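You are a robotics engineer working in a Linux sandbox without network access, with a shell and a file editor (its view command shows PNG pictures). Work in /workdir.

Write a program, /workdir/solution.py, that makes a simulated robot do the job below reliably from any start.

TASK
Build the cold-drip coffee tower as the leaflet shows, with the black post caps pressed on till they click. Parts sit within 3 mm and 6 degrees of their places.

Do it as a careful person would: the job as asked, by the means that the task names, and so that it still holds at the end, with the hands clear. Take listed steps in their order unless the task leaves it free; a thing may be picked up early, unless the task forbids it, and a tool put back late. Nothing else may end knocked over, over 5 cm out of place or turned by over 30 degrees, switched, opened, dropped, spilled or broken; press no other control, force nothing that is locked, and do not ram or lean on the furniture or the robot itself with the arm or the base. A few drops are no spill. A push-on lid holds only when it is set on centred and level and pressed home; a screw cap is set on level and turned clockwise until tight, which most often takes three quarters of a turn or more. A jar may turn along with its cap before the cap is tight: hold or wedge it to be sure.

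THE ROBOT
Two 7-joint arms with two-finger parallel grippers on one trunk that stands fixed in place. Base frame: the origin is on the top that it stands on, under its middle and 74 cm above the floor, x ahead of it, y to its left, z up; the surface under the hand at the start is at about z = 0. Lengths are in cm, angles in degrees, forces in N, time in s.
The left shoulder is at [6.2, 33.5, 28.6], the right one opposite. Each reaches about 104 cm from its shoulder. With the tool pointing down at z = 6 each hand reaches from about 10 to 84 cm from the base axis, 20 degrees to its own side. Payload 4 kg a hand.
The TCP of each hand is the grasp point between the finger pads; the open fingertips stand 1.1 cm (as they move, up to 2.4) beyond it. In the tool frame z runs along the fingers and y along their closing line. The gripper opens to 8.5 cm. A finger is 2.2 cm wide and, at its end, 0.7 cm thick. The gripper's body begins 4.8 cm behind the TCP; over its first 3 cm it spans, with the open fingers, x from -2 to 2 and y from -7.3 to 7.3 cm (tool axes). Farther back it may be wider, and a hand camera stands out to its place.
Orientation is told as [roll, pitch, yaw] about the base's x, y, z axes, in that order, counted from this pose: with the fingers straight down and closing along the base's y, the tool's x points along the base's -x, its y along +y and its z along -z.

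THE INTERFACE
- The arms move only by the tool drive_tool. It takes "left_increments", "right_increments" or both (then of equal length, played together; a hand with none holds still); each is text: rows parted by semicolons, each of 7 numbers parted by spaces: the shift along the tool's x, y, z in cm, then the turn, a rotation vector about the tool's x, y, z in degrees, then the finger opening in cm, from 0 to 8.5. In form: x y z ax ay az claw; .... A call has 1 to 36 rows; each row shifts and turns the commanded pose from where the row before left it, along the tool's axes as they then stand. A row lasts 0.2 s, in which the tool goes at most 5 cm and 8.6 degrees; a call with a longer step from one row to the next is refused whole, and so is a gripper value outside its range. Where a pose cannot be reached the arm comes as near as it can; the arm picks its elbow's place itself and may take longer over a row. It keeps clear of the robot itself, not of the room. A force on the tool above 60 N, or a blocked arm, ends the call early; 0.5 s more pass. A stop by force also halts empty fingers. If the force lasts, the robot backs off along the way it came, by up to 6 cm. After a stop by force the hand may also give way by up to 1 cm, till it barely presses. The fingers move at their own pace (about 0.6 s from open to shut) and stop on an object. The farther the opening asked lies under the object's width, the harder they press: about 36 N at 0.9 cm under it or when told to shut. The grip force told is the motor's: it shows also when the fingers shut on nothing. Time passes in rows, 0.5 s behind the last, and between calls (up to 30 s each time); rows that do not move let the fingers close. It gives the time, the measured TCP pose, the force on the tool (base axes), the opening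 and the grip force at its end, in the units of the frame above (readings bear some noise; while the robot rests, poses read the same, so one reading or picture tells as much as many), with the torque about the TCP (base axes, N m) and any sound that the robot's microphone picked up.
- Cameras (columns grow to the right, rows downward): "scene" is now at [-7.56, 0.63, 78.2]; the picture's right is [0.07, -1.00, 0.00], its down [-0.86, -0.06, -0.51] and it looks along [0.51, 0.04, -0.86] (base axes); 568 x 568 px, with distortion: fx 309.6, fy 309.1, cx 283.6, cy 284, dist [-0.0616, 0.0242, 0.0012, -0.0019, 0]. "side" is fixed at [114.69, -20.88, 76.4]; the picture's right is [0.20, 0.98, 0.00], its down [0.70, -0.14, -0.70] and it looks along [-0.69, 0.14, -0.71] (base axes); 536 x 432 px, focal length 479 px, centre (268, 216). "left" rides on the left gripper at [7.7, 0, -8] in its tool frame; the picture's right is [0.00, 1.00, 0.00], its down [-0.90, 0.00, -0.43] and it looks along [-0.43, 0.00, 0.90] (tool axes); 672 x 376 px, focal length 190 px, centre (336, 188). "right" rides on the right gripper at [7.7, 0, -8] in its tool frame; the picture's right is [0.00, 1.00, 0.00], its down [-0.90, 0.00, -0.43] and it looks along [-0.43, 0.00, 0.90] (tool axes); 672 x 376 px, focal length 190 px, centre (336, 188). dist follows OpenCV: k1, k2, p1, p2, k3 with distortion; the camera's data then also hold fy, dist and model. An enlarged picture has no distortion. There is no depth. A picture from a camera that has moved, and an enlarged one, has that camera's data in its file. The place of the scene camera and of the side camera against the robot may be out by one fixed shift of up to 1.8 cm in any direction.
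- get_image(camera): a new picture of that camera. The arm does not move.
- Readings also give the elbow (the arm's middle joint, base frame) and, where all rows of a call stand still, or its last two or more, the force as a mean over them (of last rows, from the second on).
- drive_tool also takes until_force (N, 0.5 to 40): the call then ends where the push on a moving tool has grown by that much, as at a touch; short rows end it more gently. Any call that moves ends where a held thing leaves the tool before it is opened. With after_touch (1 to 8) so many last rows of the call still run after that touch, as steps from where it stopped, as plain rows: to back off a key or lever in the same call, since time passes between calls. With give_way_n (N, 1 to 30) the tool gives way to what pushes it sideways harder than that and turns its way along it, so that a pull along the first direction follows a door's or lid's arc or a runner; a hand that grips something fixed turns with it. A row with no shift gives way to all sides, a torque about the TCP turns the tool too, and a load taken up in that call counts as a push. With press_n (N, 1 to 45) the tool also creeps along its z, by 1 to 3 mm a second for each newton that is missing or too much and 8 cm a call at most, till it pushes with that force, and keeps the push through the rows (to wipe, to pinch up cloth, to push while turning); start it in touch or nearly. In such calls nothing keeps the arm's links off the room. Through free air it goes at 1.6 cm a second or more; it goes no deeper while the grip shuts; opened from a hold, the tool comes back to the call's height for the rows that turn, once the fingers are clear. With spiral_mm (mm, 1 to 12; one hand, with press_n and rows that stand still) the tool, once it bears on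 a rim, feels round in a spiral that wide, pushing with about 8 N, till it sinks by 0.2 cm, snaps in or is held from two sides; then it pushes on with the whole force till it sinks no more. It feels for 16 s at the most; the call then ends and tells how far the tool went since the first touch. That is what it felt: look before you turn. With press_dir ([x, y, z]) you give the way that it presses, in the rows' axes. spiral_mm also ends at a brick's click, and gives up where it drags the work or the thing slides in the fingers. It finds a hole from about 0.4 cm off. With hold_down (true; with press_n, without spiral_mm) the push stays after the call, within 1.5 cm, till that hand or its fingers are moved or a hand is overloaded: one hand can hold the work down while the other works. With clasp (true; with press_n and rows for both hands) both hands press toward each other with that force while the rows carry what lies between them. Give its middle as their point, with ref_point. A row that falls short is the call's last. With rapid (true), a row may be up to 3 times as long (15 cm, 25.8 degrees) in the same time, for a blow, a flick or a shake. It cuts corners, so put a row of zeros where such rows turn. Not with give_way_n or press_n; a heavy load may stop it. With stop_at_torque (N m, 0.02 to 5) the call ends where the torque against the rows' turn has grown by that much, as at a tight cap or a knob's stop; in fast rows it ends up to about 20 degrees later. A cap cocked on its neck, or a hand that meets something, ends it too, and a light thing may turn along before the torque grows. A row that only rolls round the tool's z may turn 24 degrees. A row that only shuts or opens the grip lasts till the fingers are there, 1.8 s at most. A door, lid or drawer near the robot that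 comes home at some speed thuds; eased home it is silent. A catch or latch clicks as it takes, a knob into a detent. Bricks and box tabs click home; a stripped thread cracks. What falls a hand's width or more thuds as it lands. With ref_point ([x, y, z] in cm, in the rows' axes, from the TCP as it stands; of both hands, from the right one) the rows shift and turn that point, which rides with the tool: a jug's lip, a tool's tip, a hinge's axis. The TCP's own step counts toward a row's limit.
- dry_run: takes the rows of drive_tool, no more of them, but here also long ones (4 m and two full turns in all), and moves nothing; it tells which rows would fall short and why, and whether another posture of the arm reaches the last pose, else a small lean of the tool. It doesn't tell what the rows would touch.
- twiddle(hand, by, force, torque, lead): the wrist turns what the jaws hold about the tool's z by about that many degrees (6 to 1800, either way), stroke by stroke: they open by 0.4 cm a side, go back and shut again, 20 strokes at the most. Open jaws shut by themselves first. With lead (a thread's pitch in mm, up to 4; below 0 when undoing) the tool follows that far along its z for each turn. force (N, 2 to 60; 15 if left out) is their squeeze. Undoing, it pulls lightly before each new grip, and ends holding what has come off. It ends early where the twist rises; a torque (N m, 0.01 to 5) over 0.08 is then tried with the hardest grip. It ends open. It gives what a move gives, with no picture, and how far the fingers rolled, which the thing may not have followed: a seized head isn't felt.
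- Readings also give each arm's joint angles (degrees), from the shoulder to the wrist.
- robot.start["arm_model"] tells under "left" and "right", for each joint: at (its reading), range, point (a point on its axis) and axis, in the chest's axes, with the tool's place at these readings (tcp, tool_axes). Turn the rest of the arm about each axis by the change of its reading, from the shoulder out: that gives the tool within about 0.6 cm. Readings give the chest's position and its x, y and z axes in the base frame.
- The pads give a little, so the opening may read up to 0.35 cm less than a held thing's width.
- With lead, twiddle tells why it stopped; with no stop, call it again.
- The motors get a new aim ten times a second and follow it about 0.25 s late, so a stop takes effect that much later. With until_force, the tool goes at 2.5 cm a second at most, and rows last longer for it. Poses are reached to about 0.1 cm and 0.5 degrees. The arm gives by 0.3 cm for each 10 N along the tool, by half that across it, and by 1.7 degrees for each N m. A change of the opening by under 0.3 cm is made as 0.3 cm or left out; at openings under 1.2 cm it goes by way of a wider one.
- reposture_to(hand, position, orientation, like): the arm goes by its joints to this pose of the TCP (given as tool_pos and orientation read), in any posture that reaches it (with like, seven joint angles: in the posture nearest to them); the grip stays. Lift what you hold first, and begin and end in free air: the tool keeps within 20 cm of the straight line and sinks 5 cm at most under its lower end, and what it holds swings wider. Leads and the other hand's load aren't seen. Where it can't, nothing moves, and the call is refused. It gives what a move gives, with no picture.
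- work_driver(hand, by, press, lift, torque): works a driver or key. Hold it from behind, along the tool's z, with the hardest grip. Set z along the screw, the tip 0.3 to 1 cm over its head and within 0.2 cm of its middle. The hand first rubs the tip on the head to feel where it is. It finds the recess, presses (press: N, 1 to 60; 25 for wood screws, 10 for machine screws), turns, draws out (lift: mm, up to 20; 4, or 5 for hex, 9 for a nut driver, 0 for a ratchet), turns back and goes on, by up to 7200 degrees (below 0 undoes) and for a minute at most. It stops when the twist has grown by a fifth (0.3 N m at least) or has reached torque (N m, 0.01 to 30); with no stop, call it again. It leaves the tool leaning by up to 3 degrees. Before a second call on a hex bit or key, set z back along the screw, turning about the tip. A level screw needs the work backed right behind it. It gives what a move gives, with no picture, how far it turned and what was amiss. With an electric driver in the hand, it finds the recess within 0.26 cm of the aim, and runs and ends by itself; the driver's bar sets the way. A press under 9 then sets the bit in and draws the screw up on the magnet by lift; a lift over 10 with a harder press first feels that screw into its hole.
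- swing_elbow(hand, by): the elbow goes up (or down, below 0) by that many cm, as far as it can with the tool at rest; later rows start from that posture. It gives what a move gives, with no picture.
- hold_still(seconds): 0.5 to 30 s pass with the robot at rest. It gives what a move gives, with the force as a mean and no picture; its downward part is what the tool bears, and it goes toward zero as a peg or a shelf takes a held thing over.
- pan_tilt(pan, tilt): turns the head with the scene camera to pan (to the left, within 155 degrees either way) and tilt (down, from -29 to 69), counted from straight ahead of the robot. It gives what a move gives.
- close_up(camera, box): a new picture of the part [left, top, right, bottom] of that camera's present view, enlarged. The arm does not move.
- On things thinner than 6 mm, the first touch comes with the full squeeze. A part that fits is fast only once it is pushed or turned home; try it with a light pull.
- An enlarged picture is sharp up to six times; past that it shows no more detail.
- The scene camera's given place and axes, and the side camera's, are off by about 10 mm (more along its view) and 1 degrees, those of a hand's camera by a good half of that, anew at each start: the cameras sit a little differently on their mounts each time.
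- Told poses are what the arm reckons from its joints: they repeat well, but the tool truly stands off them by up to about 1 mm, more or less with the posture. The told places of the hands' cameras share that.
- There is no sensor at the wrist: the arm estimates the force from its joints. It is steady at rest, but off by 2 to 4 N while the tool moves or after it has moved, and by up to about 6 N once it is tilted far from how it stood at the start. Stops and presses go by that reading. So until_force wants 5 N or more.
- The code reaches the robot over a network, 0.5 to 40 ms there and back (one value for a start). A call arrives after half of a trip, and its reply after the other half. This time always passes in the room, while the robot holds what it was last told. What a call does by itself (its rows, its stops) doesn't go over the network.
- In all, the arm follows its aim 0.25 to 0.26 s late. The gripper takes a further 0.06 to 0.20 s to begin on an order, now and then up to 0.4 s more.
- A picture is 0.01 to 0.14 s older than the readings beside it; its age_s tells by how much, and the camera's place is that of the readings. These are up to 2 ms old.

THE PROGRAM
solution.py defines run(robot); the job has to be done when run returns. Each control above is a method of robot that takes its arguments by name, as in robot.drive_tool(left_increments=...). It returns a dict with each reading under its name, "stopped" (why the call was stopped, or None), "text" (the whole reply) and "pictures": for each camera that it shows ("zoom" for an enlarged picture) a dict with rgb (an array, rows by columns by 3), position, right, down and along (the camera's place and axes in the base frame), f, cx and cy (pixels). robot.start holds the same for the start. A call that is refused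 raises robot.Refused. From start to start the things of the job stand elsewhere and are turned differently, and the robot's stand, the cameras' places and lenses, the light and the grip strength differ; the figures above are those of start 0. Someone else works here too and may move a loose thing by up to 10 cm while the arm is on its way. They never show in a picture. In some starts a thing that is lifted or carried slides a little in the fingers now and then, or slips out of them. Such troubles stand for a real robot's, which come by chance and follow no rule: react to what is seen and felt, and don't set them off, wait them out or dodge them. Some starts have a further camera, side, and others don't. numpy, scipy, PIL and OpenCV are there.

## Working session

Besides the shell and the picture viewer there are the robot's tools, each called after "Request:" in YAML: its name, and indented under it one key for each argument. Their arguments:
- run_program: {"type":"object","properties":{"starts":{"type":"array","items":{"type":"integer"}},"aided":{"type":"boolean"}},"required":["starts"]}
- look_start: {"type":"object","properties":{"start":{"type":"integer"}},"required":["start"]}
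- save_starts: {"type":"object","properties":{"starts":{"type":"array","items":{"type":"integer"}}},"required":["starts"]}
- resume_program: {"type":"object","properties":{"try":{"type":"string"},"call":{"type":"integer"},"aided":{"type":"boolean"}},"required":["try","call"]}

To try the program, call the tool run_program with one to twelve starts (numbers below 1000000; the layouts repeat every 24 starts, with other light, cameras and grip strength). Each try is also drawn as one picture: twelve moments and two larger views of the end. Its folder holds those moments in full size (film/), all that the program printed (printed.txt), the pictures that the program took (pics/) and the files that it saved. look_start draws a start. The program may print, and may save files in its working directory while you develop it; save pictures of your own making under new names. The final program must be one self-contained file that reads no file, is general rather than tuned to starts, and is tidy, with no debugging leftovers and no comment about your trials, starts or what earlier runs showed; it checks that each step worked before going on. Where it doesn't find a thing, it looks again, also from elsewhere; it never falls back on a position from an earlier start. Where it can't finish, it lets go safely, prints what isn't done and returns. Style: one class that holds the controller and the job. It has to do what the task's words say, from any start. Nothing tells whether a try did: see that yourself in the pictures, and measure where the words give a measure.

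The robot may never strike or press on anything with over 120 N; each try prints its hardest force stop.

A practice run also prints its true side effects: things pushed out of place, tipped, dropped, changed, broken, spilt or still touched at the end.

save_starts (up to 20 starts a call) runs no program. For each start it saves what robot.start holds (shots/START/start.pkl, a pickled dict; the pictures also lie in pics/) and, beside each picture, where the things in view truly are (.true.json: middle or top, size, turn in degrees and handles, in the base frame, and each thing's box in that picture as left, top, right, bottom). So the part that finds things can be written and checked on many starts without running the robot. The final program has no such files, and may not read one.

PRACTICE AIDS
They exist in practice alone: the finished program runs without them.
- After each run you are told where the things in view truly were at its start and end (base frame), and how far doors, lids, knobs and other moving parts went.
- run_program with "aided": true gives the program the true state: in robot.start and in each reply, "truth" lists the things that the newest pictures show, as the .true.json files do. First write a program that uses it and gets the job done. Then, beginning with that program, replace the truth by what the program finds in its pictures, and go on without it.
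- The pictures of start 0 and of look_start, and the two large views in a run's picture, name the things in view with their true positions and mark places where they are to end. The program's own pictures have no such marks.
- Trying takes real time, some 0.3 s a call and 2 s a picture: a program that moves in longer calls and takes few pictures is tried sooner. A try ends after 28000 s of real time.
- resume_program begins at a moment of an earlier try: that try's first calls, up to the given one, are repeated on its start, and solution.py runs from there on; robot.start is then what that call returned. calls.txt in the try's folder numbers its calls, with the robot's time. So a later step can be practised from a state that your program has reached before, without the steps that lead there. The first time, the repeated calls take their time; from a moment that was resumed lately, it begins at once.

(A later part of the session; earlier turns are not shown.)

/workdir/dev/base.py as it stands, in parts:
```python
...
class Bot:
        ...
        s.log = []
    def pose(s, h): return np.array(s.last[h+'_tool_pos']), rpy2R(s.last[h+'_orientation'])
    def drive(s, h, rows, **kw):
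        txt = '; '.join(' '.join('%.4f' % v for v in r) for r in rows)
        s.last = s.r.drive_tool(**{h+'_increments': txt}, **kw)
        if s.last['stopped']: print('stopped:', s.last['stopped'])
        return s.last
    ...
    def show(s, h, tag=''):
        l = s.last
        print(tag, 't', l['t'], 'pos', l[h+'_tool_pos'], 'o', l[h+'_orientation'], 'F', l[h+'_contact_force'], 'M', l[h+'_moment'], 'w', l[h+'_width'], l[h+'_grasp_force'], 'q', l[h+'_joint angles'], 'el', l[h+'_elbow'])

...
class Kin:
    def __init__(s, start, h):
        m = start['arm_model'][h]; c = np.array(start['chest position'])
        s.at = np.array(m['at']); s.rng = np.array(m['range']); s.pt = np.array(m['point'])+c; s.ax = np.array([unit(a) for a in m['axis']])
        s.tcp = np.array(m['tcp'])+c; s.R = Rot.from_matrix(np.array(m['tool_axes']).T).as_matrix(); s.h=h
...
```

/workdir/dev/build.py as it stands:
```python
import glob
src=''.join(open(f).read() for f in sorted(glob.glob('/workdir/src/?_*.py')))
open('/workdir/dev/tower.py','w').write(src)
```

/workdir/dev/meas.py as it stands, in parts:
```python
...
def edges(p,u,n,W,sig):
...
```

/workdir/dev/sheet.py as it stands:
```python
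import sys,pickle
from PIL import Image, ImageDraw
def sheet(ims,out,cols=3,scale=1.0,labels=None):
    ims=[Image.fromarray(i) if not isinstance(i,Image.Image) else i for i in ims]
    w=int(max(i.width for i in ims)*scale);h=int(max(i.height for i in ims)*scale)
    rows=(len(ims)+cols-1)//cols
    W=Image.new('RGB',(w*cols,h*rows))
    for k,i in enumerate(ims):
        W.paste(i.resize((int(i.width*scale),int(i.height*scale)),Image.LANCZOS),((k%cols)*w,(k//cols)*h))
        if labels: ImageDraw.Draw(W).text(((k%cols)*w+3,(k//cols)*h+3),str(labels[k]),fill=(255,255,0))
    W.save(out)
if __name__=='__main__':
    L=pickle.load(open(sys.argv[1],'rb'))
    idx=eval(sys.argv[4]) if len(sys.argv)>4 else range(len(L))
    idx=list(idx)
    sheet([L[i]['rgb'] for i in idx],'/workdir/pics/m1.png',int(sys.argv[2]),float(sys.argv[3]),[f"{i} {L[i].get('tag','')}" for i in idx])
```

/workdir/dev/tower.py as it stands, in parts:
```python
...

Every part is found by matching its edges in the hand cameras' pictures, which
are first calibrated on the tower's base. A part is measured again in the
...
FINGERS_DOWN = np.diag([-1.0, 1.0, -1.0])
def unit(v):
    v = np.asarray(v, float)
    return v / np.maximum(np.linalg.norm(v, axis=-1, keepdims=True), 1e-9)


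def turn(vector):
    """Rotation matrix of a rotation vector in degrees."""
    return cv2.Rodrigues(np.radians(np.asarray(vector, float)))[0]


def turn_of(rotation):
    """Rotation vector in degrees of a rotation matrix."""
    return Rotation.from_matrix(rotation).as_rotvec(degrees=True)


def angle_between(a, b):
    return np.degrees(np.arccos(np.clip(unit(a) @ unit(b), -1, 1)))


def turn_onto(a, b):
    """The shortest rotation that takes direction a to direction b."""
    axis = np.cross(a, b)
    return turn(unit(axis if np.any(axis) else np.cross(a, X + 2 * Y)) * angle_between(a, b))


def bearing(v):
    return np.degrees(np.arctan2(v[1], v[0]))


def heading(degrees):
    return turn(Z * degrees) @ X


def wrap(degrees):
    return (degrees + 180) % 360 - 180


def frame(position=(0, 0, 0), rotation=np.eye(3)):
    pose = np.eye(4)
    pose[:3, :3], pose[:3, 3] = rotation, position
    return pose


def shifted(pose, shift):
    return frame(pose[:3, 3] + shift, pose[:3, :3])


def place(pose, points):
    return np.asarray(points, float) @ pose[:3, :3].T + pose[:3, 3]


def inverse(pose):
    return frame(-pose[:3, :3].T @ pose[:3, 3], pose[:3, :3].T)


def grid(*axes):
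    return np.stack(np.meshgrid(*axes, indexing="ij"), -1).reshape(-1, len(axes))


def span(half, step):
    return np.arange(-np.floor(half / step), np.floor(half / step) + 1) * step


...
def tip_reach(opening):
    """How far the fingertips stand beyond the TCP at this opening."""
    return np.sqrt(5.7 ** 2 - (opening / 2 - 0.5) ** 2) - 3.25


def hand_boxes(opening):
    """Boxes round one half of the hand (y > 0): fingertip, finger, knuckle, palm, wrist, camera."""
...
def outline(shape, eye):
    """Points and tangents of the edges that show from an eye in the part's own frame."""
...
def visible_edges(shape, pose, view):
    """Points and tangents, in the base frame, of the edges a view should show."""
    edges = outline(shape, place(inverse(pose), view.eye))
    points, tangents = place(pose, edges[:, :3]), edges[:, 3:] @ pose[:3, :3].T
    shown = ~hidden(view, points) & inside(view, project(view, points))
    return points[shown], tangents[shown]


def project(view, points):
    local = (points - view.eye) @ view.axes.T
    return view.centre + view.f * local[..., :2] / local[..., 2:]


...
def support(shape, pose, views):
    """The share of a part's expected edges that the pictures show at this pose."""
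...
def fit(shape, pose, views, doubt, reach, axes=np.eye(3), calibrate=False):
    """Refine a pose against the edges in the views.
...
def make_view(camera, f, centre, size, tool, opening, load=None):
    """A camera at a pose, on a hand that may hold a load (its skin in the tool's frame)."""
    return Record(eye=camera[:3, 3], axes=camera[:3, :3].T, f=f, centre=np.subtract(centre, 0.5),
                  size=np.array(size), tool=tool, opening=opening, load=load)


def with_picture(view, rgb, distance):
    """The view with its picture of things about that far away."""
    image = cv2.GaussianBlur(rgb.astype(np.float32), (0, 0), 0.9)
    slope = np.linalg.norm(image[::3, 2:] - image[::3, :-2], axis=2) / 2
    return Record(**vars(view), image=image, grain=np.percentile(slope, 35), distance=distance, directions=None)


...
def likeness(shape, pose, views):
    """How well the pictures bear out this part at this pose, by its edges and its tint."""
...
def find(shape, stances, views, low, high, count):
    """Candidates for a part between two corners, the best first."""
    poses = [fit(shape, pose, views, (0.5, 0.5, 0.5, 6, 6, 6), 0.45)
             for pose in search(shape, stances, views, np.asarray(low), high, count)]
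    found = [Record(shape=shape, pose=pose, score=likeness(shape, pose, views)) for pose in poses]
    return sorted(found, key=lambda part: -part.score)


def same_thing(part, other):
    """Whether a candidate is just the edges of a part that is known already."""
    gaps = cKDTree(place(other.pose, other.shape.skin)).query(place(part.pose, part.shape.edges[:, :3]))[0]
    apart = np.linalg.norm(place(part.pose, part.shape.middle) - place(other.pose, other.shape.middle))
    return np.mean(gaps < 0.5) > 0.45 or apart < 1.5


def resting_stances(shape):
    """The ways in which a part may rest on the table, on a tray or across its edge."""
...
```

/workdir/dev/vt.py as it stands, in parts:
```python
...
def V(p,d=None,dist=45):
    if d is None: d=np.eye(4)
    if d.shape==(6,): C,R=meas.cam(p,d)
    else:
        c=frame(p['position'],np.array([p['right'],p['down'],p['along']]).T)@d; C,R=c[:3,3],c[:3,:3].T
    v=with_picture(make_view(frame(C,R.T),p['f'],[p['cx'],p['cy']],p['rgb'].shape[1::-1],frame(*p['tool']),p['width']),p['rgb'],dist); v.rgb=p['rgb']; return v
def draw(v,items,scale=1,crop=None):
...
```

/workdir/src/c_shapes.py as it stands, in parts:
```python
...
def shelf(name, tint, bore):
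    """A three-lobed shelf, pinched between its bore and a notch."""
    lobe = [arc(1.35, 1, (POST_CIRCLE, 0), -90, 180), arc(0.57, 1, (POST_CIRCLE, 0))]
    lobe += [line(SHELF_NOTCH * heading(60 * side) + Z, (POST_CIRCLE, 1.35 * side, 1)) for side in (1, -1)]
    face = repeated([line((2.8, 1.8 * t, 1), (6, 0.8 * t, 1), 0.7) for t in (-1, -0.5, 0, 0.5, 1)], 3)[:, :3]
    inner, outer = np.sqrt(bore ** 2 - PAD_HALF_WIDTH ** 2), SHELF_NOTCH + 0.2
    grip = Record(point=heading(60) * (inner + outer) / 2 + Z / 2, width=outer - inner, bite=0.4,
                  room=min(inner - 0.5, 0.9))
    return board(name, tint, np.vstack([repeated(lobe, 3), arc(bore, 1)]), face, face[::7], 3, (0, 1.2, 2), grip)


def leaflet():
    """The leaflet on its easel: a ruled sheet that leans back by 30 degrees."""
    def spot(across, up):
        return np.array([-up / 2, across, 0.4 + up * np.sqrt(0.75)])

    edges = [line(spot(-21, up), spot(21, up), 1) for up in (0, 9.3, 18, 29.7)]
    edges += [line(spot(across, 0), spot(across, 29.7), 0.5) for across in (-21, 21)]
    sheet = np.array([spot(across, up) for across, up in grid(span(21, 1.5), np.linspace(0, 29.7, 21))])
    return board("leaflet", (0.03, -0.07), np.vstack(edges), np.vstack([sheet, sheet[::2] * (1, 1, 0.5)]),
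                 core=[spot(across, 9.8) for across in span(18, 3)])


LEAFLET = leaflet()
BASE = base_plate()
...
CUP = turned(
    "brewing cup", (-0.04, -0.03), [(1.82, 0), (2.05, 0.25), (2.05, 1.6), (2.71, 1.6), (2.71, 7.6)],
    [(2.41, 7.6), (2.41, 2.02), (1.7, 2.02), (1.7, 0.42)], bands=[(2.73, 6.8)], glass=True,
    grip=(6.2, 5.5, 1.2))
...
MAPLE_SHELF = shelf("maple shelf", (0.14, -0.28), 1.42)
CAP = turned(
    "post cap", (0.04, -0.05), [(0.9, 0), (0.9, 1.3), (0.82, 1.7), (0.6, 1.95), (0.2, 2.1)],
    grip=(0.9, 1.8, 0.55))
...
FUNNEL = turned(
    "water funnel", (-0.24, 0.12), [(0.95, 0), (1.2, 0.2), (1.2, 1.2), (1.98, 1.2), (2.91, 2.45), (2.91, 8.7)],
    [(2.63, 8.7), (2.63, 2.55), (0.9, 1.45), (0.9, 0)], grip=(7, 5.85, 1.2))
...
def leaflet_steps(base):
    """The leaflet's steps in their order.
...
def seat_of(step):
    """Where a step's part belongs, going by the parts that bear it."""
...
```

```bash
cd /workdir; sed -i 's/for up in (0, 9.3, 18, 29.7)\]/for up in (0, 0.9, 9.3, 18, 29.7)]/' src/c_shapes.py
cat > src/f_planning.py <<'EOF'
# ------------------------------------------------------------------- planning

UPPER_ARM, FOREARM, HAND_LENGTH = 42.08, 31.43, 30.95
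CARRY_HEIGHT = 10
WANTED_ROOM = np.array([0.7, 1.0, 2.0, 2.0, 3.0, 3.0])


def posture(shoulder, tool):
    """The arm at a tool pose, elbow up: its margin to the joints' limits and its wrist's roll."""
    wrist = tool[:3, 3] - HAND_LENGTH * tool[:3, 2] - shoulder
    stretch = np.linalg.norm(wrist)
    if not 26 < stretch < 72.5:
        return -1, 0
    side = unit(np.cross(Z, wrist))
    rise = np.arccos((UPPER_ARM ** 2 + stretch ** 2 - FOREARM ** 2) / (2 * UPPER_ARM * stretch))
    elbow = UPPER_ARM * turn(-side * np.degrees(rise)) @ wrist / stretch
    bend = angle_between(wrist - elbow, tool[:3, 2])
    hinge = unit(np.cross(wrist - elbow, tool[:3, 2]))
    roll = bearing(-hinge @ tool[:3, [1, 0]])
    return min(115 - bend, bend - 12, 125 - angle_between(hinge, side), 168 - abs(roll),
               4 * (72.5 - stretch), 4 * (stretch - 26), 2 * (wrist[0] + 12)), roll


def strain(shoulder, tool):
    """A cost that grows toward the arm's limits."""
    margin, roll = posture(shoulder, tool)
    return np.inf if margin < 0 else (max(20 - margin, 0) / 12) ** 2 + 0.3 * (roll / 120) ** 2


def clearances(tool, opening, obstacles, floor, load=None):
    """How far each of the hand's boxes, and its load, stays from the obstacles and the floor."""
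    boxes = hand_boxes(opening)
    local = place(inverse(tool), obstacles)
    folded = np.c_[local[:, 0], np.abs(local[:, 1]), local[:, 2]]
    gaps = [np.maximum(low - folded, folded - high).clip(0) for low, high in boxes]
    gaps = [np.sqrt(np.einsum("nd,nd->n", gap, gap).min()) for gap in gaps]
    up = tool[2, :3] * (1, -np.sign(tool[2, 1]), 1)
    gaps = np.minimum(gaps, tool[2, 3] + (boxes * up).min(1).sum(1) - floor)
    if load is not None:
        near = local[np.all((local > load.min(0) - 5) & (local < load.max(0) + 5), 1)]
        gap = cKDTree(load).query(near)[0].min(initial=5)
        gaps = np.r_[gaps, min(gap, place(tool, load)[:, 2].min() - floor)]
    return gaps


def crowding(tool, opening, obstacles, floor):
    """A cost that grows as the hand comes near things."""
    gaps = clearances(tool, opening, obstacles, floor)
    return np.inf if gaps.min() < 0.08 else 2 * ((1 - gaps / WANTED_ROOM).clip(0) ** 2).sum()


def grips(shape):
    """Ways to hold a part, the best first: a cost and the tool's pose in the part's frame."""
    grip, ways = shape.grip, []
    across = turn(Z * (bearing(grip.point) - 90)) @ FINGERS_DOWN
    pitches = span(105, 15) if shape.flanks is not None else [0]
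    for pitch, ease in grid(pitches, (0, 0.3, 0.55, 0.8)):
        for flip in (0,) if shape.flanks is not None else (0, 180):
            rotation = across @ turn(Y * pitch) @ turn(Z * flip)
            point = grip.point + rotation[:, 2] * (grip.bite - ease - tip_reach(grip.width))
            if ease <= grip.bite:
                ways.append((abs(pitch) / 12 + 2.5 * ease, frame(point, rotation)))
    return sorted(ways, key=lambda way: way[0])


def spins(shape, pose):
    """The poses that look alike for a part; the first has its x axis along its slope."""
    if shape.flanks is None:
        return [pose @ frame(rotation=turn(Z * 120 * k)) for k in range(3)]
    return [pose @ frame(rotation=turn(Z * (bearing(pose[2, :2]) + 15 * k))) for k in range(24)]


def plan_transfer(shoulder, part, seat, obstacles):
    """The best grip on a part, with the tool's poses where it is taken and where it is seated."""
    shape = part.shape
    opening = min(shape.grip.width + 2 * shape.grip.room, 8.5)
    floor = min(place(part.pose, shape.skin)[:, 2].min(), 2.2)

    def best_spin(pose, grip, budget):
        tools = [spun @ grip for spun in spins(shape, pose)]
        costs = [(angle_between(tool[:3, 2], -Z) / 35) ** 2 + strain(shoulder, tool)
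                 + strain(shoulder, shifted(tool, 5 * Z)) for tool in tools]
        best = (budget, None)
        for k in np.argsort(costs):
            if costs[k] < best[0]:
                best = min(best, (costs[k] + crowding(tools[k], opening, obstacles, floor), tools[k]),
                           key=lambda choice: choice[0])
        return best

    plan = Record(cost=30, part=part, opening=opening, grip=None)
    for cost, grip in grips(shape):
        take_cost, take = best_spin(part.pose, grip, plan.cost - cost)
        if take is not None:
            put_cost, put = best_spin(seat, grip, plan.cost - cost - take_cost)
            if put is not None:
                plan.cost, plan.grip, plan.take, plan.put = cost + take_cost + put_cost, grip, take, put
    return plan


def aligned(shape, pose, like):
    """The pose of a part that looks like the given one and is turned most like another."""
    twist = bearing((inverse(pose) @ like)[:3, 0])
    return pose @ frame(rotation=turn(Z * (120 * round(twist / 120) if shape.folds else twist)))


def sweep(shoulder, start, goal, long_way):
    """Tool poses on an arc round the shoulder, turning the short or the long way round."""
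    ends = []
    for tool in (start, goal):
        tilt, out = turn_onto(-Z, tool[:3, 2]), tool[:3, 3] - shoulder
        ends.append(np.r_[bearing(out), np.hypot(*out[:2]), out[2], turn_of(tilt),
                          bearing(-tilt.T @ tool[:3, 0])])
    way = ends[1] - ends[0]
    way[6] = wrap(way[6]) - long_way * np.copysign(360, wrap(way[6]))
    count = int(max(np.linalg.norm(goal[:3, 3] - start[:3, 3]) / 3.3, np.abs(way[3:]).max() / 14)) + 1
    return [frame(shoulder + heading(at[0]) * at[1] + at[2] * Z, turn(at[3:6]) @ turn(Z * at[6]) @ FINGERS_DOWN)
            for at in ends[0] + np.linspace(0, 1, count + 1)[:, None] * way]


def plan_route(shoulder, start, goal, opening, obstacles, load):
    """Tool poses that lead up, across and down to the goal, or None."""
    def room(tool):
        return clearances(tool, opening, obstacles, floor, load).min()

    def lifted(tool, level):
        for rise in np.arange(max(level - tool[2, 3], 0), 0, -1.0):
            if posture(shoulder, shifted(tool, rise * Z))[0] > 2:
                return shifted(tool, rise * Z)
        return tool

    floor = CARRY_HEIGHT - 3 if np.linalg.norm((goal - start)[:2, 3]) > 20 else 1.2
    best, best_room = None, 0.5
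    for level in (0, *np.arange(min(start[2, 3], goal[2, 3]) + 3, 56, 3)):
        for long_way in (0, 1):
            poses = [lifted(tool, level) for tool in sweep(shoulder, start, goal, long_way)]
            margins, rolls = np.array([posture(shoulder, tool) for tool in poses]).T
            if margins[1:].min() >= 0 and np.abs(np.diff(rolls)).max() < 70:
                least = min(map(room, poses))
                if least > best_room + 0.2:
                    best, best_room = poses + [goal], least
                break
        if best_room > 2.5:
            break
    return best


EOF
cat > src/g_job.py <<'EOF'
# -------------------------------------------------------------------- the job

PICTURE = np.array([672, 376])
PARKING = (42, 40, 38)
STATIONS = [(52, 44, 38), (58, 14, 38), (32, 12, 38), (36, 34, 38)]
CALIBRATION_VIEWS = [(30, 0, 0), (20, 45, 0), (30, 110, 5), (20, -45, 0), (30, -110, -5)]
SURVEY_AREA = np.array([(2, -12), (86, 66)])
FOUND = 0.3
SEATED = 0.15
TOUCH = 8
MAX_SETBACKS = 6


class Setback(Exception):
    """A step did not work out and has to be begun anew."""


class TowerBuilder:
    """Drives both arms, looks with their cameras, and builds the tower."""

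    def __init__(self, robot):
        self.robot = robot
        self.reading = robot.start
        self.hands = [self.describe_hand(name, side) for name, side in (("left", 1), ("right", -1))]
        self.fixed, self.loose, self.steps = [], [], []
        self.bumps = np.array([-100 * Z])

    def describe_hand(self, name, side):
        hand = Record(name=name, side=side, mount_error=np.eye(4), load=None, held=None)
        start = self.robot.start
        hand.shoulder = np.add(start["chest position"], start["arm_model"][name]["point"][1])
        hand.shoulder[:2] = np.add(start["chest position"], start["arm_model"][name]["point"][0])[:2]
        hand.aim, hand.opening = self.tool(hand), min(self.width(hand), 8.5)
        hand.mount = inverse(hand.aim) @ self.told_camera(start["pictures"][name])
        hand.focal = start["pictures"][name]["f"]
        return hand

    # Readings and moves

    def tool(self, hand):
        turned_by = Rotation.from_euler("xyz", self.reading[hand.name + "_orientation"], degrees=True)
        return frame(self.reading[hand.name + "_tool_pos"], turned_by.as_matrix() @ FINGERS_DOWN)

    def width(self, hand):
        return self.reading[hand.name + "_width"]

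    def drive(self, hand, rows, **options):
        """Play rows of shifts and turns; True if none of them was cut short."""
        for first in range(0, len(rows), 36):
            batch = rows[first:first + 36]
            text = "; ".join(" ".join(f"{value:.4f}" for value in (*row, hand.opening)) for row in batch)
            self.reading = self.robot.drive_tool(**{hand.name + "_increments": text}, **options)
            for row in batch:
                hand.aim = hand.aim @ frame(row[:3], turn(row[3:]))
            if self.reading["stopped"] or np.linalg.norm((self.tool(hand) - hand.aim)[:3, 3]) > 0.3:
                hand.aim = self.tool(hand)
            if self.reading["stopped"]:
                self.log("stopped:", self.reading["stopped"])
                return False
        return True

    def move(self, hand, poses, pace=3.6, **options):
        """Go through the poses at so many cm a row, slowing down at corners."""
        rows, last, last_way = [], hand.aim, np.zeros(3)
        for pose in poses:
            step, way = inverse(last) @ pose, (pose - last)[:3, 3]
            twist = turn_of(step[:3, :3])
            count = int(np.ceil(max(np.linalg.norm(way), np.linalg.norm(twist) / 2.2) / pace - 0.01))
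            if count > 0 and way @ last_way < 0.5 * np.linalg.norm(way) * np.linalg.norm(last_way):
                rows.append(np.zeros(6))
            rows += [np.r_[turn(-twist * k / count) @ step[:3, 3], twist] / count for k in range(count)]
            last, last_way = (pose, way) if count > 0 else (last, last_way)
        return self.drive(hand, rows + [np.zeros(6)], **options)

    def set_fingers(self, hand, opening):
        hand.opening = float(np.clip(opening, 0, 8.5))
        self.drive(hand, np.zeros((2, 6)))

    def load_points(self, hand):
        return None if hand.load is None else place(hand.held, hand.load.shape.skin)

    def obstacles(self, but=None):
        parts = self.fixed + self.loose + [step.part for step in self.steps if step.part]
        return np.vstack([self.bumps] + [place(part.pose, part.shape.skin) for part in parts if part is not but])

    def route(self, hand, goal):
        return plan_route(hand.shoulder, hand.aim, goal, max(hand.opening, self.width(hand)),
                          self.obstacles(), self.load_points(hand))

    def travel(self, hand, goal):
        """Go to a pose through free air."""
        poses = self.route(hand, goal)
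        if poses is None:
            raise Setback(f"the {hand.name} hand finds no way to {goal[:3, 3].round()}")
        if not self.move(hand, poses):
            raise Setback(f"the {hand.name} hand was stopped: {self.reading['stopped']}")
        miss = inverse(goal) @ self.tool(hand)
        if np.linalg.norm(miss[:3, 3]) > 0.6 or np.linalg.norm(turn_of(miss[:3, :3])) > 3:
            raise Setback(f"the {hand.name} hand fell short of {goal[:3, 3].round()}")

    def upright(self, hand, position, twist=0):
        """A pose with the fingers down and the camera on the side away from the shoulder."""
        return frame(position, turn(Z * (180 + twist + bearing(position - hand.shoulder))) @ FINGERS_DOWN)

    def parking(self, hand):
        return self.upright(hand, np.multiply(PARKING, (1, hand.side, 1)))

    def unfold(self, hand):
        """Rise clear of everything and take the plain elbow-up posture at the parking place."""
        self.move(hand, [shifted(hand.aim, max(PARKING[2] - hand.aim[2, 3], 0) * Z)])
        goal = self.parking(hand)
        self.reading = self.robot.reposture_to(
            hand=hand.name, position=goal[:3, 3].tolist(), like=[-10, 7, 0, 85, 0, 87, 0],
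            orientation=[0, 0, float(bearing(-goal[:3, 0]))])
        hand.aim = self.tool(hand)

    def park(self, hand):
        if np.linalg.norm((hand.aim - self.parking(hand))[:3, 3]) > 1:
            self.travel(hand, self.parking(hand))

    # Pictures

    @staticmethod
    def told_camera(picture):
        return frame(picture["position"], np.c_[picture["right"], picture["down"], picture["along"]])

    def view_from(self, hand, tool):
        """What the hand's camera would take in at this pose of the tool."""
        return make_view(tool @ hand.mount @ hand.mount_error, hand.focal, PICTURE / 2, PICTURE, tool,
                         min(self.width(hand), 8.5), self.load_points(hand))

    def enlarge(self, hand, corner, size):
        box = np.r_[corner, corner + size].tolist()
        return self.robot.close_up(camera=hand.name, box=box)["pictures"]["zoom"]

    def as_view(self, hand, picture, rgb, distance):
        view = make_view(self.told_camera(picture) @ hand.mount_error, picture["f"],
                         (picture["cx"], picture["cy"]), rgb.shape[1::-1], self.tool(hand),
                         min(self.width(hand), 8.5), self.load_points(hand))
        return with_picture(view, rgb, distance)

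    def panorama(self, hand):
        """All that the camera sees ahead of the fingers, three times enlarged."""
        size = PICTURE / 3
        tiles = [[self.enlarge(hand, size * (column, row), size) for column in range(3)] for row in range(2)]
        rgb = np.vstack([np.hstack([tile["rgb"] for tile in row]) for row in tiles])
        return self.as_view(hand, tiles[0][0], rgb, hand.aim[2, 3] + 8)

    def close_view(self, hand, parts, margin=0.8):
        """An enlarged picture of the parts."""
        view = make_view(self.tool(hand) @ hand.mount, hand.focal, PICTURE / 2, PICTURE, None, 0)
        points = np.vstack([place(part.pose, part.shape.edges[:, :3]) for part in parts])
        points = place(self.tool(hand) @ hand.mount @ inverse(hand.mount_error) @ inverse(self.tool(hand) @ hand.mount), points)
        distance = max(np.median((points - view.eye) @ view.axes[2]), 5)
        pixels = project(view, points).clip(0, PICTURE)
        extent = np.ptp(pixels, axis=0) + 2 * margin * hand.focal / distance
        size = PICTURE * np.clip(np.max(extent / PICTURE), 1 / 6, 1)
        corner = ((pixels.min(0) + pixels.max(0) - size) / 2).clip(0, PICTURE - size)
        picture = self.enlarge(hand, corner, size)
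        return self.as_view(hand, picture, picture["rgb"], distance)

    def look_at(self, hand, parts, near, margin=0.8):
        """Pictures of the parts from two good places round a pose of the tool."""
        obstacles, load, places = self.obstacles(), self.load_points(hand), []
        for x, y, rise in grid((-10, -5, 0, 5), span(12, 6), (0, 4, 9)):
            tool = shifted(near, turn_onto(near[:3, 2], -Z) @ near[:3, :3] @ (x, y, 0) + rise * Z)
            if posture(hand.shoulder, tool)[0] > 1:
                view = self.view_from(hand, tool)
                shown = np.mean([len(visible_edges(part.shape, part.pose, view)[0])
                                 / len(outline(part.shape, place(inverse(part.pose), view.eye)))
                                 for part in parts])
                places.append((shown - 0.012 * np.linalg.norm((x, y, 1.5 * rise)), tool))
        views = []
        for _, tool in sorted(places, key=lambda entry: -entry[0]):
            if (len(views) < 2 and all(np.linalg.norm((tool - view.tool)[:2, 3]) > 9 for view in views)
                    and clearances(tool, max(hand.opening, self.width(hand)), obstacles, 1.2, load).min() > 1.5
                    and self.route(hand, tool)):
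                self.travel(hand, tool)
                views.append(self.close_view(hand, parts, margin))
        if not views:
            raise Setback(f"the {parts[0].shape.name} cannot be looked at")
        return views

    # Finding things

    def tour(self, hand, shift=(0, 0, 0), twist=0):
        views = []
        for station in STATIONS:
            tool = self.upright(hand, np.add(station, shift) * (1, hand.side, 1), twist)
            if self.route(hand, tool):
                self.travel(hand, tool)
                views.append(self.panorama(hand))
        return views

    def calibrate(self, hand, panoramas):
        """Find the base, and from views all round it how the hand's camera truly sits."""
        stances = resting_stances(BASE)
        base = max((part for view in panoramas for part in find(BASE, stances, [view], (10, -40), (80, 40), 2)),
                   key=lambda part: part.score)
        if base.score < FOUND:
            raise Setback("the base is not to be seen")
        base.pose = frame(base.pose[:3, 3] * (1, 1, 0), turn(Z * bearing(base.pose[:3, 0])))
        views, level = [], (1, 1, 0.001, 0.01, 0.01, 3)
        for height, twist, aside in CALIBRATION_VIEWS:
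            self.travel(hand, self.upright(hand, base.pose[:3, 3] + (0, aside, height), twist))
            views.append(self.close_view(hand, [base], 1.5))
            self.fit_mount(hand, base, views, level, 1.2, panoramas)
        self.fit_mount(hand, base, views + panoramas, level, 0.4, [])
        self.log(hand.name, "mount", hand.mount_error[:3, 3].round(2), turn_of(hand.mount_error[:3, :3]).round(2), base.pose[:3, 3].round(2), [round(support(BASE, base.pose, [v]), 2) for v in views])
        if min(support(BASE, base.pose, [view]) for view in views) < 0.5:
            raise Setback("the views of the base do not agree")
        return base

    @staticmethod
    def fit_mount(hand, base, views, doubt, reach, others):
        before = frame(views[0].eye, views[0].axes.T)
        base.pose = fit(BASE, base.pose, views, doubt, reach, calibrate=True)
        change = inverse(before) @ frame(views[0].eye, views[0].axes.T)
        hand.mount_error = hand.mount_error @ change
        for view in others:
            camera = frame(view.eye, view.axes.T) @ change
            view.eye, view.axes = camera[:3, 3], camera[:3, :3].T

    def take_stock(self, tours):
        """Find the parts that are still to be built in, from each hand's panoramas."""
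        wanted = [step.shape for step in self.steps if not step.part]
        candidates = []
        for hand, views in zip(self.hands, tours):
            low, high = np.sort(SURVEY_AREA * (1, hand.side), 0)
            for shape in {shape.name: shape for shape in wanted}.values():
                candidates += find(shape, resting_stances(shape), views, low, high, 14)
        self.loose, self.bumps = [], self.bumps[:1]
        built = [step.part for step in self.steps if step.part]
        for part in sorted(candidates, key=lambda part: -part.score):
            missing = sum(s is part.shape for s in wanted) - sum(p.shape is part.shape for p in self.loose)
            if part.score > FOUND and missing and not any(same_thing(part, p) for p in built + self.loose):
                self.loose.append(part)
        self.log("stock", *[f"\n   {describe(p)} {p.score:.2f}" for p in self.loose])

    def survey(self, attempt):
        """Look the table over anew, each attempt from other places."""
        shift, twist = 5 * heading(140 * attempt) * bool(attempt), 35 * (0, 1, -1)[attempt % 3]
        tours = []
        for hand in self.hands:
            tours.append(self.tour(hand, shift - 4 * X * bool(attempt), twist))
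            self.park(hand)
        self.take_stock(tours)

    def prepare(self):
        for hand in sorted(self.hands, key=lambda hand: hand.side * hand.aim[1, 3]):
            hand.opening = 8.5
            self.unfold(hand)
        tours = []
        for hand in self.hands:
            tours.append(self.tour(hand))
            base = self.calibrate(hand, tours[-1])
            self.park(hand)
        sheets = [part for views in tours
                  for part in find(LEAFLET, resting_stances(LEAFLET), views, (0, -45), (60, 45), 4)]
        sheet = max(sheets, key=lambda part: part.score)
        self.fixed = [base] + [sheet] * (sheet.score > FOUND)
        self.steps = leaflet_steps(base)
        self.take_stock(tours)

    @staticmethod
    def relocate(part, views, reach=1.5):
        """Measure a loose part anew near where it was; True if it is there."""
        middle, stances = place(part.pose, part.shape.middle)[:2], [part.pose]
        poses = [fit(part.shape, part.pose, views, (0.3, 0.3, 0.3, 3, 3, 3), 0.35)]
        poses += [p.pose for p in find(part.shape, np.array(stances), views, middle - reach, middle + reach, 2)]
        scores = [likeness(part.shape, pose, views) for pose in poses]
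        part.score = max(scores)
        if part.score > FOUND:
            part.pose = poses[int(np.argmax(scores))]
        return part.score > FOUND

    def measure_bearers(self, step, views):
        """Measure the parts that are to bear a step's part."""
        for under in step.on:
            part = under.part
            pose = fit(part.shape, part.pose, views, (0.3, 0.3, 0.04, 1, 1, 1.5), 0.4)
            score = support(part.shape, pose, views)
            self.log("   bearer", describe(Record(shape=part.shape, pose=pose)), f"{score:.2f} moved", (pose - part.pose)[:3, 3].round(2))
            if score < 0.2:
                raise Setback(f"the {part.shape.name} is not where it was")
            part.pose = pose

    def measure_load(self, hand):
        """Measure how the part lies in the fingers, where it may have slid or swung."""
        shape, tool = hand.load.shape, self.tool(hand)
        if abs(self.width(hand) - shape.grip.width) > 0.7:
            hand.load = None
            raise Setback(f"the {shape.name} is not in the fingers")
        view = self.close_view(hand, [Record(shape=shape, pose=tool @ hand.held)], 1.2)
        view.load, pad = None, tip_reach(shape.grip.width) * Z
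        doubt = (0.15, 0.04, 0.15, 0.5, 3, 1)
        best, best_score = None, 0
        for slide, swing in grid((0, 0.4, 0.9, -0.4), (0, 5, -5, 12, -12, 22, -22)):
            guess = tool @ frame(pad + slide * Z, turn(Y * swing)) @ frame(-pad) @ hand.held
            pose = fit(shape, guess, [view], doubt, 0.3, tool[:3, :3])
            score = support(shape, pose, [view]) - 0.03 * abs(slide) - 0.001 * abs(swing)
            if score > best_score + 0.01:
                best, best_score = pose, score
        change = inverse(tool) @ best @ inverse(hand.held)
        self.log(f"   held {best_score:.2f} w {self.width(hand)} foot", ((inverse(tool) @ best) - hand.held)[:3, 3].round(2), "turn", turn_of(change[:3, :3]).round(1))
        self.keep("held", [view], [Record(shape=shape, pose=best)])
        if best_score > 0.2:
            hand.held = inverse(tool) @ best

    # Handling

    def choose(self, step):
        """The best hand and part for a step, with its plan."""
        plans = []
        for part in self.loose:
            for hand in self.hands if part.shape is step.shape else ():
                plan = plan_transfer(hand.shoulder, part, seat_of(step), self.obstacles(but=part))
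                if plan.grip is not None:
                    plans.append((plan.cost + np.linalg.norm(part.pose[:3, 3] - hand.shoulder) / 40, hand, plan))
        if not plans:
            raise Setback(f"no {step.shape.name} is in sight and reach")
        return min(plans, key=lambda entry: entry[0])[1:]

    def pick(self, hand, plan, step):
        part, shape = plan.part, plan.part.shape
        hand.opening = plan.opening
        views = self.look_at(hand, [part], plan.take @ frame(-8 * Z), 1.5)
        if not self.relocate(part, views):
            raise Setback(f"the {shape.name} has gone from its place")
        self.keep("pick", views, [part])
        plan = plan_transfer(hand.shoulder, part, seat_of(step), self.obstacles(but=part))
        if plan.grip is None:
            raise Setback(f"the {shape.name} cannot be gripped")
        self.log("  ", describe(part), f"{part.score:.2f} cost {plan.cost:.1f} lean {angle_between(plan.take[:3, 2], -Z):.0f}/{angle_between(plan.put[:3, 2], -Z):.0f}")
        above = plan.grip[:3, 2] @ plan.grip[:3, 3] + tip_reach(shape.grip.width) - (shape.skin @ plan.grip[:3, 2]).min()
        self.travel(hand, plan.take @ frame(-(above + 1.5) * Z))
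        self.confirm(hand, part)
        if not self.move(hand, [plan.take], 0.5, until_force=TOUCH):
            raise Setback(f"the fingers met something at the {shape.name}")
        self.confirm(hand, part)
        self.set_fingers(hand, 0)
        self.loose.remove(part)
        hand.load, hand.held = part, inverse(plan.grip)
        self.log("   grip", self.width(hand), self.reading[hand.name + "_grasp_force"], self.reading[hand.name + "_contact_force"])
        self.move(hand, [shifted(hand.aim, 2.5 * Z)], 0.8)
        self.move(hand, [shifted(hand.aim, 2.5 * Z)])
        self.measure_load(hand)
        return plan

    def confirm(self, hand, part):
        """A last look that the part still lies where it was measured."""
        view = self.close_view(hand, [part])
        pose = fit(part.shape, part.pose, [view], (0.05, 0.05, 0.05, 0.5, 0.5, 0.5), 0.15)
        score = likeness(part.shape, pose, [view])
        self.log(f"   confirm {score:.2f}", (pose - part.pose)[:3, 3].round(2))
        if score < 0.2:
            raise Setback(f"the {part.shape.name} has been moved")

    def over_seat(self, hand, step, like, height):
        """The tool's pose that holds the part so high above its seat."""
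        seat = aligned(step.shape, seat_of(step), like @ hand.held)
        return shifted(seat, height * Z) @ inverse(hand.held)

    def height_over_seat(self, hand, step):
        return (self.tool(hand) @ hand.held - seat_of(step))[2, 3]

    def put(self, hand, plan, step):
        bearers = [under.part for under in step.on]
        views = self.look_at(hand, bearers, self.over_seat(hand, step, plan.put, step.depth + 3))
        self.measure_bearers(step, views)
        self.keep("seat", views, bearers)
        self.measure_load(hand)
        self.travel(hand, self.over_seat(hand, step, plan.put, step.depth + 2.5))
        self.measure_load(hand)
        goal = self.over_seat(hand, step, plan.put, step.depth + 0.4)
        self.move(hand, [goal], 0.8)
        for _ in range(3):
            miss = (goal @ hand.held - self.tool(hand) @ hand.held)[:3, 3] * (1, 1, 0)
            self.log("   miss", miss.round(2), turn_of(goal[:3, :3] @ self.tool(hand)[:3, :3].T).round(1))
            if np.linalg.norm(miss) < 0.04:
                break
            self.move(hand, [shifted(hand.aim, miss)])
        self.move(hand, [shifted(hand.aim, -(self.height_over_seat(hand, step) + 0.5) * Z)], 0.2, until_force=TOUCH)
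        self.log(f"   touch at {self.height_over_seat(hand, step):.2f}", self.reading[hand.name + "_contact_force"])
        force = 45 if step.shape is CAP else 15
        down = (-Z @ hand.aim[:3, :3]).tolist()
        self.drive(hand, np.zeros((8, 6)), press_n=force, press_dir=down)
        hand.aim = self.tool(hand)
        self.log(f"   pressed to {self.height_over_seat(hand, step):.2f}", self.reading[hand.name + "_contact_force"], self.reading.get("sound"))
        if step.shape is CAP:
            self.log(self.reading["text"], list(self.reading))
        if self.height_over_seat(hand, step) > SEATED:
            self.drive(hand, np.zeros((8, 6)), press_n=force, press_dir=down, spiral_mm=4)
            hand.aim = self.tool(hand)
            self.log(f"   spiral to {self.height_over_seat(hand, step):.2f}", self.reading["text"][:300])
        part, part.pose = hand.load, self.tool(hand) @ hand.held
        self.set_fingers(hand, self.width(hand) + 2 * step.shape.grip.room)
        hand.load, step.part = None, part
        above = plan.grip[:3, 2] @ plan.grip[:3, 3] + tip_reach(part.shape.grip.width) - (part.shape.skin @ plan.grip[:3, 2]).min()
        self.move(hand, [hand.aim @ frame(-(above + 1.5) * Z)], 1.2)

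    def check(self, hand, step):
        part = step.part
        views = self.look_at(hand, [part], hand.aim @ frame(-3 * Z))
        pose = fit(part.shape, part.pose, views, (0.3, 0.3, 0.3, 3, 3, 3), 0.35)
        self.log("   check", f"{support(part.shape, pose, views):.2f}", (pose - seat_of(step))[:3, 3].round(2), f"tilt {angle_between(pose[:3, 2], Z):.1f}")
        part.pose = pose
        self.keep("check", views, [part])

    def build_in(self, step):
        hand, plan = self.choose(step)
        self.log(f"{step.shape.name}, {hand.name} hand, t {self.reading['t']}")
        for other in self.hands:
            if other is not hand:
                self.park(other)
        plan = self.pick(hand, plan, step)
        self.put(hand, plan, step)
        self.check(hand, step)

    def build(self):
        self.prepare()
        for step in self.steps:
            while not step.part and step.setbacks < 2:
                try:
                    self.build_in(step)
                except Setback as setback:
                    print("SETBACK", setback)
                    step.setbacks += 1
                    if any(hand.load for hand in self.hands):
                        return
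                    for hand in self.hands:
                        self.move(hand, [shifted(hand.aim, 5 * Z)])
                        self.park(hand)
                    self.survey(step.setbacks - 1)
            if not step.part:
                return
        for hand in self.hands:
            self.park(hand)

    def log(self, *words):
        pass

    def keep(self, tag, views, parts):
        pass


def describe(part):
    return f"{part.shape.name} {place(part.pose, part.shape.middle).round(2)} tilt {angle_between(part.pose[:3, 2], Z):.1f}"


def run(robot):
    TowerBuilder(robot).build()
EOF
cat > dev/debug.py <<'EOF'
import build, pickle, traceback, time, os
from tower import *
from vt import draw
np.set_printoptions(suppress=True,linewidth=170)
class Debug(TowerBuilder):
    n=0
    def log(self,*w):
        with open('log.txt','a') as f: print(*w,file=f)
    def keep(self,tag,views,parts):
        os.makedirs('dbg',exist_ok=True)
        for v in views:
            self.n+=1; cv2.imwrite(f'dbg/{self.n:03d}_{tag}_{parts[0].shape.name.replace(" ","")}.jpg',draw(v,[(p.shape,p.pose) for p in parts])[...,::-1])
def run(robot):
    t=time.time(); b=Debug(robot)
    try: b.build()
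    except Exception: print(traceback.format_exc()[-900:])
    print('built',sum(bool(s.part) for s in b.steps),'real %.0f s'%(time.time()-t))
EOF
cat > solution.py <<'EOF'
import sys; sys.path.insert(0,'/workdir/dev')
from debug import run
EOF
cd dev; python3 - <<'EOF'
from vt import *
S=pickle.load(open('/workdir/shots/3/start.pkl','rb'))
print(np.array(S['arm_model']['left']['point'])+S['chest position'], list(S))
b=TowerBuilder(Record(start=S))
for h in b.hands:
    print(h.shoulder,h.mount, posture(h.shoulder,b.parking(h)))
    t=time.time(); r=plan_route(h.shoulder,b.parking(h),b.upright(h,np.array([45,0,20]),110),8.5,b.obstacles(),None); print(len(r),time.time()-t,[round(posture(h.shoulder,p)[1]) for p in r])
for sh in (CUP,MAPLE_SHELF,FUNNEL):
    t=time.time(); p=plan_transfer(b.hands[0].shoulder,Record(shape=sh,pose=frame([50,30,2.9],turn(X*90)) if sh is FUNNEL else frame([50,30,1.2])),frame([45,0,25]),np.vstack([b.obstacles(),place(frame([28,-4,0]),LEAFLET.skin)]))
    print(sh.name,len(sh.skin),p.cost,p.take[:3,2:].T,p.put[:3,2:].T,time.time()-t)
EOF
```

```text
[[ 6.01 33.   15.75]
 [ 6.2  33.5  28.58]
 [18.26 29.76 45.42]
 [29.73 24.92 62.39]
 [45.78 11.62 61.94]
 [54.12  5.1  61.64]
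 [54.11  5.08 44.9 ]] ['stopped', 'text', 't', 'left_tool_pos', 'left_orientation', 'left_contact_force', 'left_moment', 'left_width', 'left_grasp_force', 'left_joint angles', 'left_elbow', 'right_tool_pos', 'right_orientation', 'right_contact_force', 'right_moment', 'right_width', 'right_grasp_force', 'right_joint angles', 'right_elbow', 'chest position', 'chest axes', 'head pan, tilt', 'pictures', 'arm_model']
[ 6.01 33.   28.58] [[ 0.   -0.9  -0.43  7.69]
 [ 1.   -0.    0.    0.08]
 [-0.   -0.43  0.9  -8.02]
 [ 0.    0.    0.    1.  ]] (np.float64(27.515336555984007), np.float64(-3.240673327791031e-15))
16 0.003857135772705078 [0, -8, -16, -24, -31, -39, -47, -55, -63, -71, -79, -86, -94, -102, -110, -110]
[  6.01 -33.    28.58] [[-0.   -0.9  -0.43  7.74]
 [ 1.   -0.    0.   -0.01]
 [-0.   -0.43  0.9  -8.  ]
 [ 0.    0.    0.    1.  ]] (np.float64(27.515336555984007), np.float64(1.7553169394376856e-14))
16 0.003515958786010742 [0, -8, -16, -24, -31, -39, -47, -55, -63, -71, -79, -86, -94, -102, -110, -110]
brewing cup 350 0.0015768355714172457 [[ 0.    0.   -1.  ]
 [50.   30.    8.19]] [[ 0.    0.   -1.  ]
 [45.    0.   31.99]] 0.26731228828430176
maple shelf 271 0.9841034895337237 [[ 0.    0.   -1.  ]
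 [51.16 32.01  3.97]] [[ 0.    0.   -1.  ]
 [46.16  2.01 27.77]] 0.008555412292480469
water funnel 424 7.601531608875978 [[-0.    0.87 -0.5 ]
 [50.   22.39  3.25]] [[ 0.35  0.35 -0.87]
 [44.75 -0.25 32.61]] 0.3129863739013672
```

```bash
cd /workdir; sed -i 's/floor = min(place(part.pose, shape.skin)\[:, 2\].min(), 2.2)/floor = min(place(part.pose, shape.skin)[:, 2].min(), TRAY_TOP)/; s/^CARRY_HEIGHT = 10/TRAY_TOP = 1.2\nCARRY_HEIGHT = 10/; s/> 20 else 1.2/> 20 else TRAY_TOP/' src/f_planning.py; sed -i 's/bite=0.4,/bite=0.3,/' src/c_shapes.py
```

```text
(no output)
```

Request:
run_program:
  starts: [3]

```text
start 3: the program ran to its end; ended at 87 s after 82 calls; force stops 0; side effects: none; picture: runs/011_start3/film.png
truly, at the start (base frame, cm): coffee tower base middle [43.7, -1.7, 1.3], turned 84.0 degrees; walnut post middle [45.1, -45.7, 7.8], turned 92.0 degrees; brass post middle [38.5, -43.3, 6.6], turned 92.0 degrees; walnut post middle [44.9, -40.2, 7.8], turned 92.0 degrees; brass post middle [38.3, -37.8, 6.6], turned 92.0 degrees; walnut post middle [44.7, -34.7, 7.8], turned 92.0 degrees; brass post middle [38.1, -32.3, 6.6], turned 92.0 degrees; walnut shelf middle [57.3, -40.2, 2.5], turned 92.0 degrees; maple shelf middle [54.2, -29.9, 2.5], turned 152.0 degrees; coffee carafe middle [52.5, 14.5, 5.2], turned 0.0 degrees; brewing cup middle [48.0, 25.7, 5.0], turned 89.0 degrees; steel filter middle [39.0, 28.0, 4.8], turned 144.0 degrees; brass dripper middle [37.3, 15.1, 3.2], turned -179.0 degrees; water funnel middle [51.1, 41.5, 4.4], turned -95.0 degrees; funnel lid middle [61.5, 17.8, 2.8], turned 77.0 degrees; post cap middle [45.0, -28.7, 2.3], turned 2.0 degrees
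truly, at the end (base frame, cm): coffee tower base middle [43.7, -1.7, 1.3], turned 84.0 degrees; walnut post middle [45.1, -45.7, 7.8], turned 92.0 degrees; brass post middle [38.5, -43.3, 6.6], turned 92.0 degrees; walnut post middle [44.9, -40.2, 7.8], turned 92.0 degrees; brass post middle [38.3, -37.8, 6.6], turned 92.0 degrees; walnut post middle [44.7, -34.7, 7.8], turned 92.0 degrees; brass post middle [38.1, -32.3, 6.6], turned 92.0 degrees; walnut shelf middle [57.3, -40.2, 2.5], turned 92.0 degrees; maple shelf middle [54.2, -29.9, 2.5], turned 152.0 degrees; coffee carafe middle [52.5, 14.5, 5.2], turned 0.0 degrees; brewing cup middle [48.0, 25.7, 5.0], turned 89.0 degrees; steel filter middle [39.0, 28.0, 4.8], turned 144.0 degrees; brass dripper middle [37.3, 15.1, 3.2], turned -179.0 degrees; water funnel middle [51.1, 41.5, 4.4], turned -95.0 degrees; funnel lid middle [61.5, 17.8, 2.8], turned 77.0 degrees; post cap middle [45.0, -28.7, 2.3], turned 2.0 degrees
Traceback (most recent call last):
  File "/workdir/dev/debug.py", line 15, in run
    try: b.build()
         ~~~~~~~^^
  File "/workdir/dev/tower.py", line 1151, in build
    self.prepare()
    ~~~~~~~~~~~~^^
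  File "/workdir/dev/tower.py", line 991, in prepare
    self.fixed = [base] + [sheet] * (sheet.score > FOUND)
                          ~~~~~~~~^~~~~~~~~~~~~~~~~~~~~~~
TypeError: can't multiply sequence by non-int of type 'numpy.bool'

built 0 real 100 s
```

```bash
cd /workdir; sed -i 's/self.fixed = \[base\] + \[sheet\] \* (sheet.score > FOUND)/self.fixed = [base, sheet] if sheet.score > FOUND else [base]/' src/g_job.py; cat runs/011_start3/log.txt; rm -rf runs/011_start3; wc -l src/*
```

```text
left mount [-0.5  -0.16 -0.8 ] [-0.26 -0.52 -0.16] [43.71 -1.61 -0.  ] [np.float64(0.9), np.float64(0.89), np.float64(0.88), np.float64(0.85), np.float64(0.86)]
right mount [-0.22  0.16 -0.54] [-0.05  0.4   0.25] [43.65 -1.71 -0.  ] [np.float64(0.85), np.float64(0.85), np.float64(0.82), np.float64(0.86), np.float64(0.77)]
   15 src/a_head.py
   93 src/b_geom.py
  162 src/c_shapes.py
  177 src/d_vision.py
  136 src/e_search.py
  147 src/f_planning.py
  452 src/g_job.py
 1182 total
```

Request:
run_program:
  starts: [3]
  aided: true

```text
start 3: the program ran to its end; ended at 512 s after 359 calls; force stops 0; side effects: none; picture: runs/012_start3/film.png
truly, at the start (base frame, cm): coffee tower base middle [43.7, -1.7, 1.3], turned 84.0 degrees; walnut post middle [45.1, -45.7, 7.8], turned 92.0 degrees; brass post middle [38.5, -43.3, 6.6], turned 92.0 degrees; walnut post middle [44.9, -40.2, 7.8], turned 92.0 degrees; brass post middle [38.3, -37.8, 6.6], turned 92.0 degrees; walnut post middle [44.7, -34.7, 7.8], turned 92.0 degrees; brass post middle [38.1, -32.3, 6.6], turned 92.0 degrees; walnut shelf middle [57.3, -40.2, 2.5], turned 92.0 degrees; maple shelf middle [54.2, -29.9, 2.5], turned 152.0 degrees; coffee carafe middle [52.5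, 14.5, 5.2], turned 0.0 degrees; brewing cup middle [48.0, 25.7, 5.0], turned 89.0 degrees; steel filter middle [39.0, 28.0, 4.8], turned 144.0 degrees; brass dripper middle [37.3, 15.1, 3.2], turned -179.0 degrees; water funnel middle [51.1, 41.5, 4.4], turned -95.0 degrees; funnel lid middle [61.5, 17.8, 2.8], turned 77.0 degrees; post cap middle [45.0, -28.7, 2.3], turned 2.0 degrees
truly, at the end (base frame, cm): coffee tower base middle [43.5, -1.9, 1.3], turned 83.0 degrees; walnut post middle [37.0, -1.1, 7.5], turned -175.0 degrees; brass post middle [47.5, 3.5, 18.7], turned -169.0 degrees; walnut post middle [47.5, 3.4, 7.5], turned 148.0 degrees; brass post middle [38.3, -37.8, 6.6], turned 92.0 degrees; walnut post middle [46.1, -7.9, 7.5], turned -158.0 degrees; brass post middle [37.0, -1.0, 18.7], turned -165.0 degrees; walnut shelf middle [41.9, -1.7, 12.2], turned 83.0 degrees; maple shelf middle [54.2, -29.9, 2.5], turned 152.0 degrees; coffee carafe middle [43.4, -1.9, 6.2], turned -25.0 degrees; brewing cup middle [43.6, -1.9, 14.9], turned 60.0 degrees; steel filter middle [43.7, -1.9, 16.7], turned 114.0 degrees; brass dripper middle [37.3, 15.1, 3.2], turned -179.0 degrees; water funnel middle [51.1, 41.5, 4.4], turned -95.0 degrees; funnel lid middle [61.5, 17.8, 2.8], turned 77.0 degrees; post cap middle [45.0, -28.7, 2.3], turned 2.0 degrees
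SETBACK the right hand fell short of [ 20. -37.   6.]
orkdir/dev/tower.py", line 908, in look_at
    self.travel(hand, tool)
    ~~~~~~~~~~~^^^^^^^^^^^^
  File "/workdir/dev/tower.py", line 829, in travel
    raise Setback(f"the {hand.name} hand fell short of {goal[:3, 3].round()}")
tower.Setback: the right hand fell short of [ 20. -37.   6.]

During handling of the above exception, another exception occurred:

Traceback (most recent call last):
  File "/workdir/dev/debug.py", line 15, in run
    try: b.build()
         ~~~~~~~^^
  File "/workdir/dev/tower.py", line 1163, in build
    self.park(hand)
    ~~~~~~~~~^^^^^^
  File "/workdir/dev/tower.py", line 849, in park
    self.travel(hand, self.parking(hand))
    ~~~~~~~~~~~^^^^^^^^^^^^^^^^^^^^^^^^^^
  File "/workdir/dev/tower.py", line 829, in travel
    raise Setback(f"the {hand.name} hand fell short of {goal[:3, 3].round()}")
tower.Setback: the right hand fell short of [ 42. -40.  38.]

built 9 real 701 s
```

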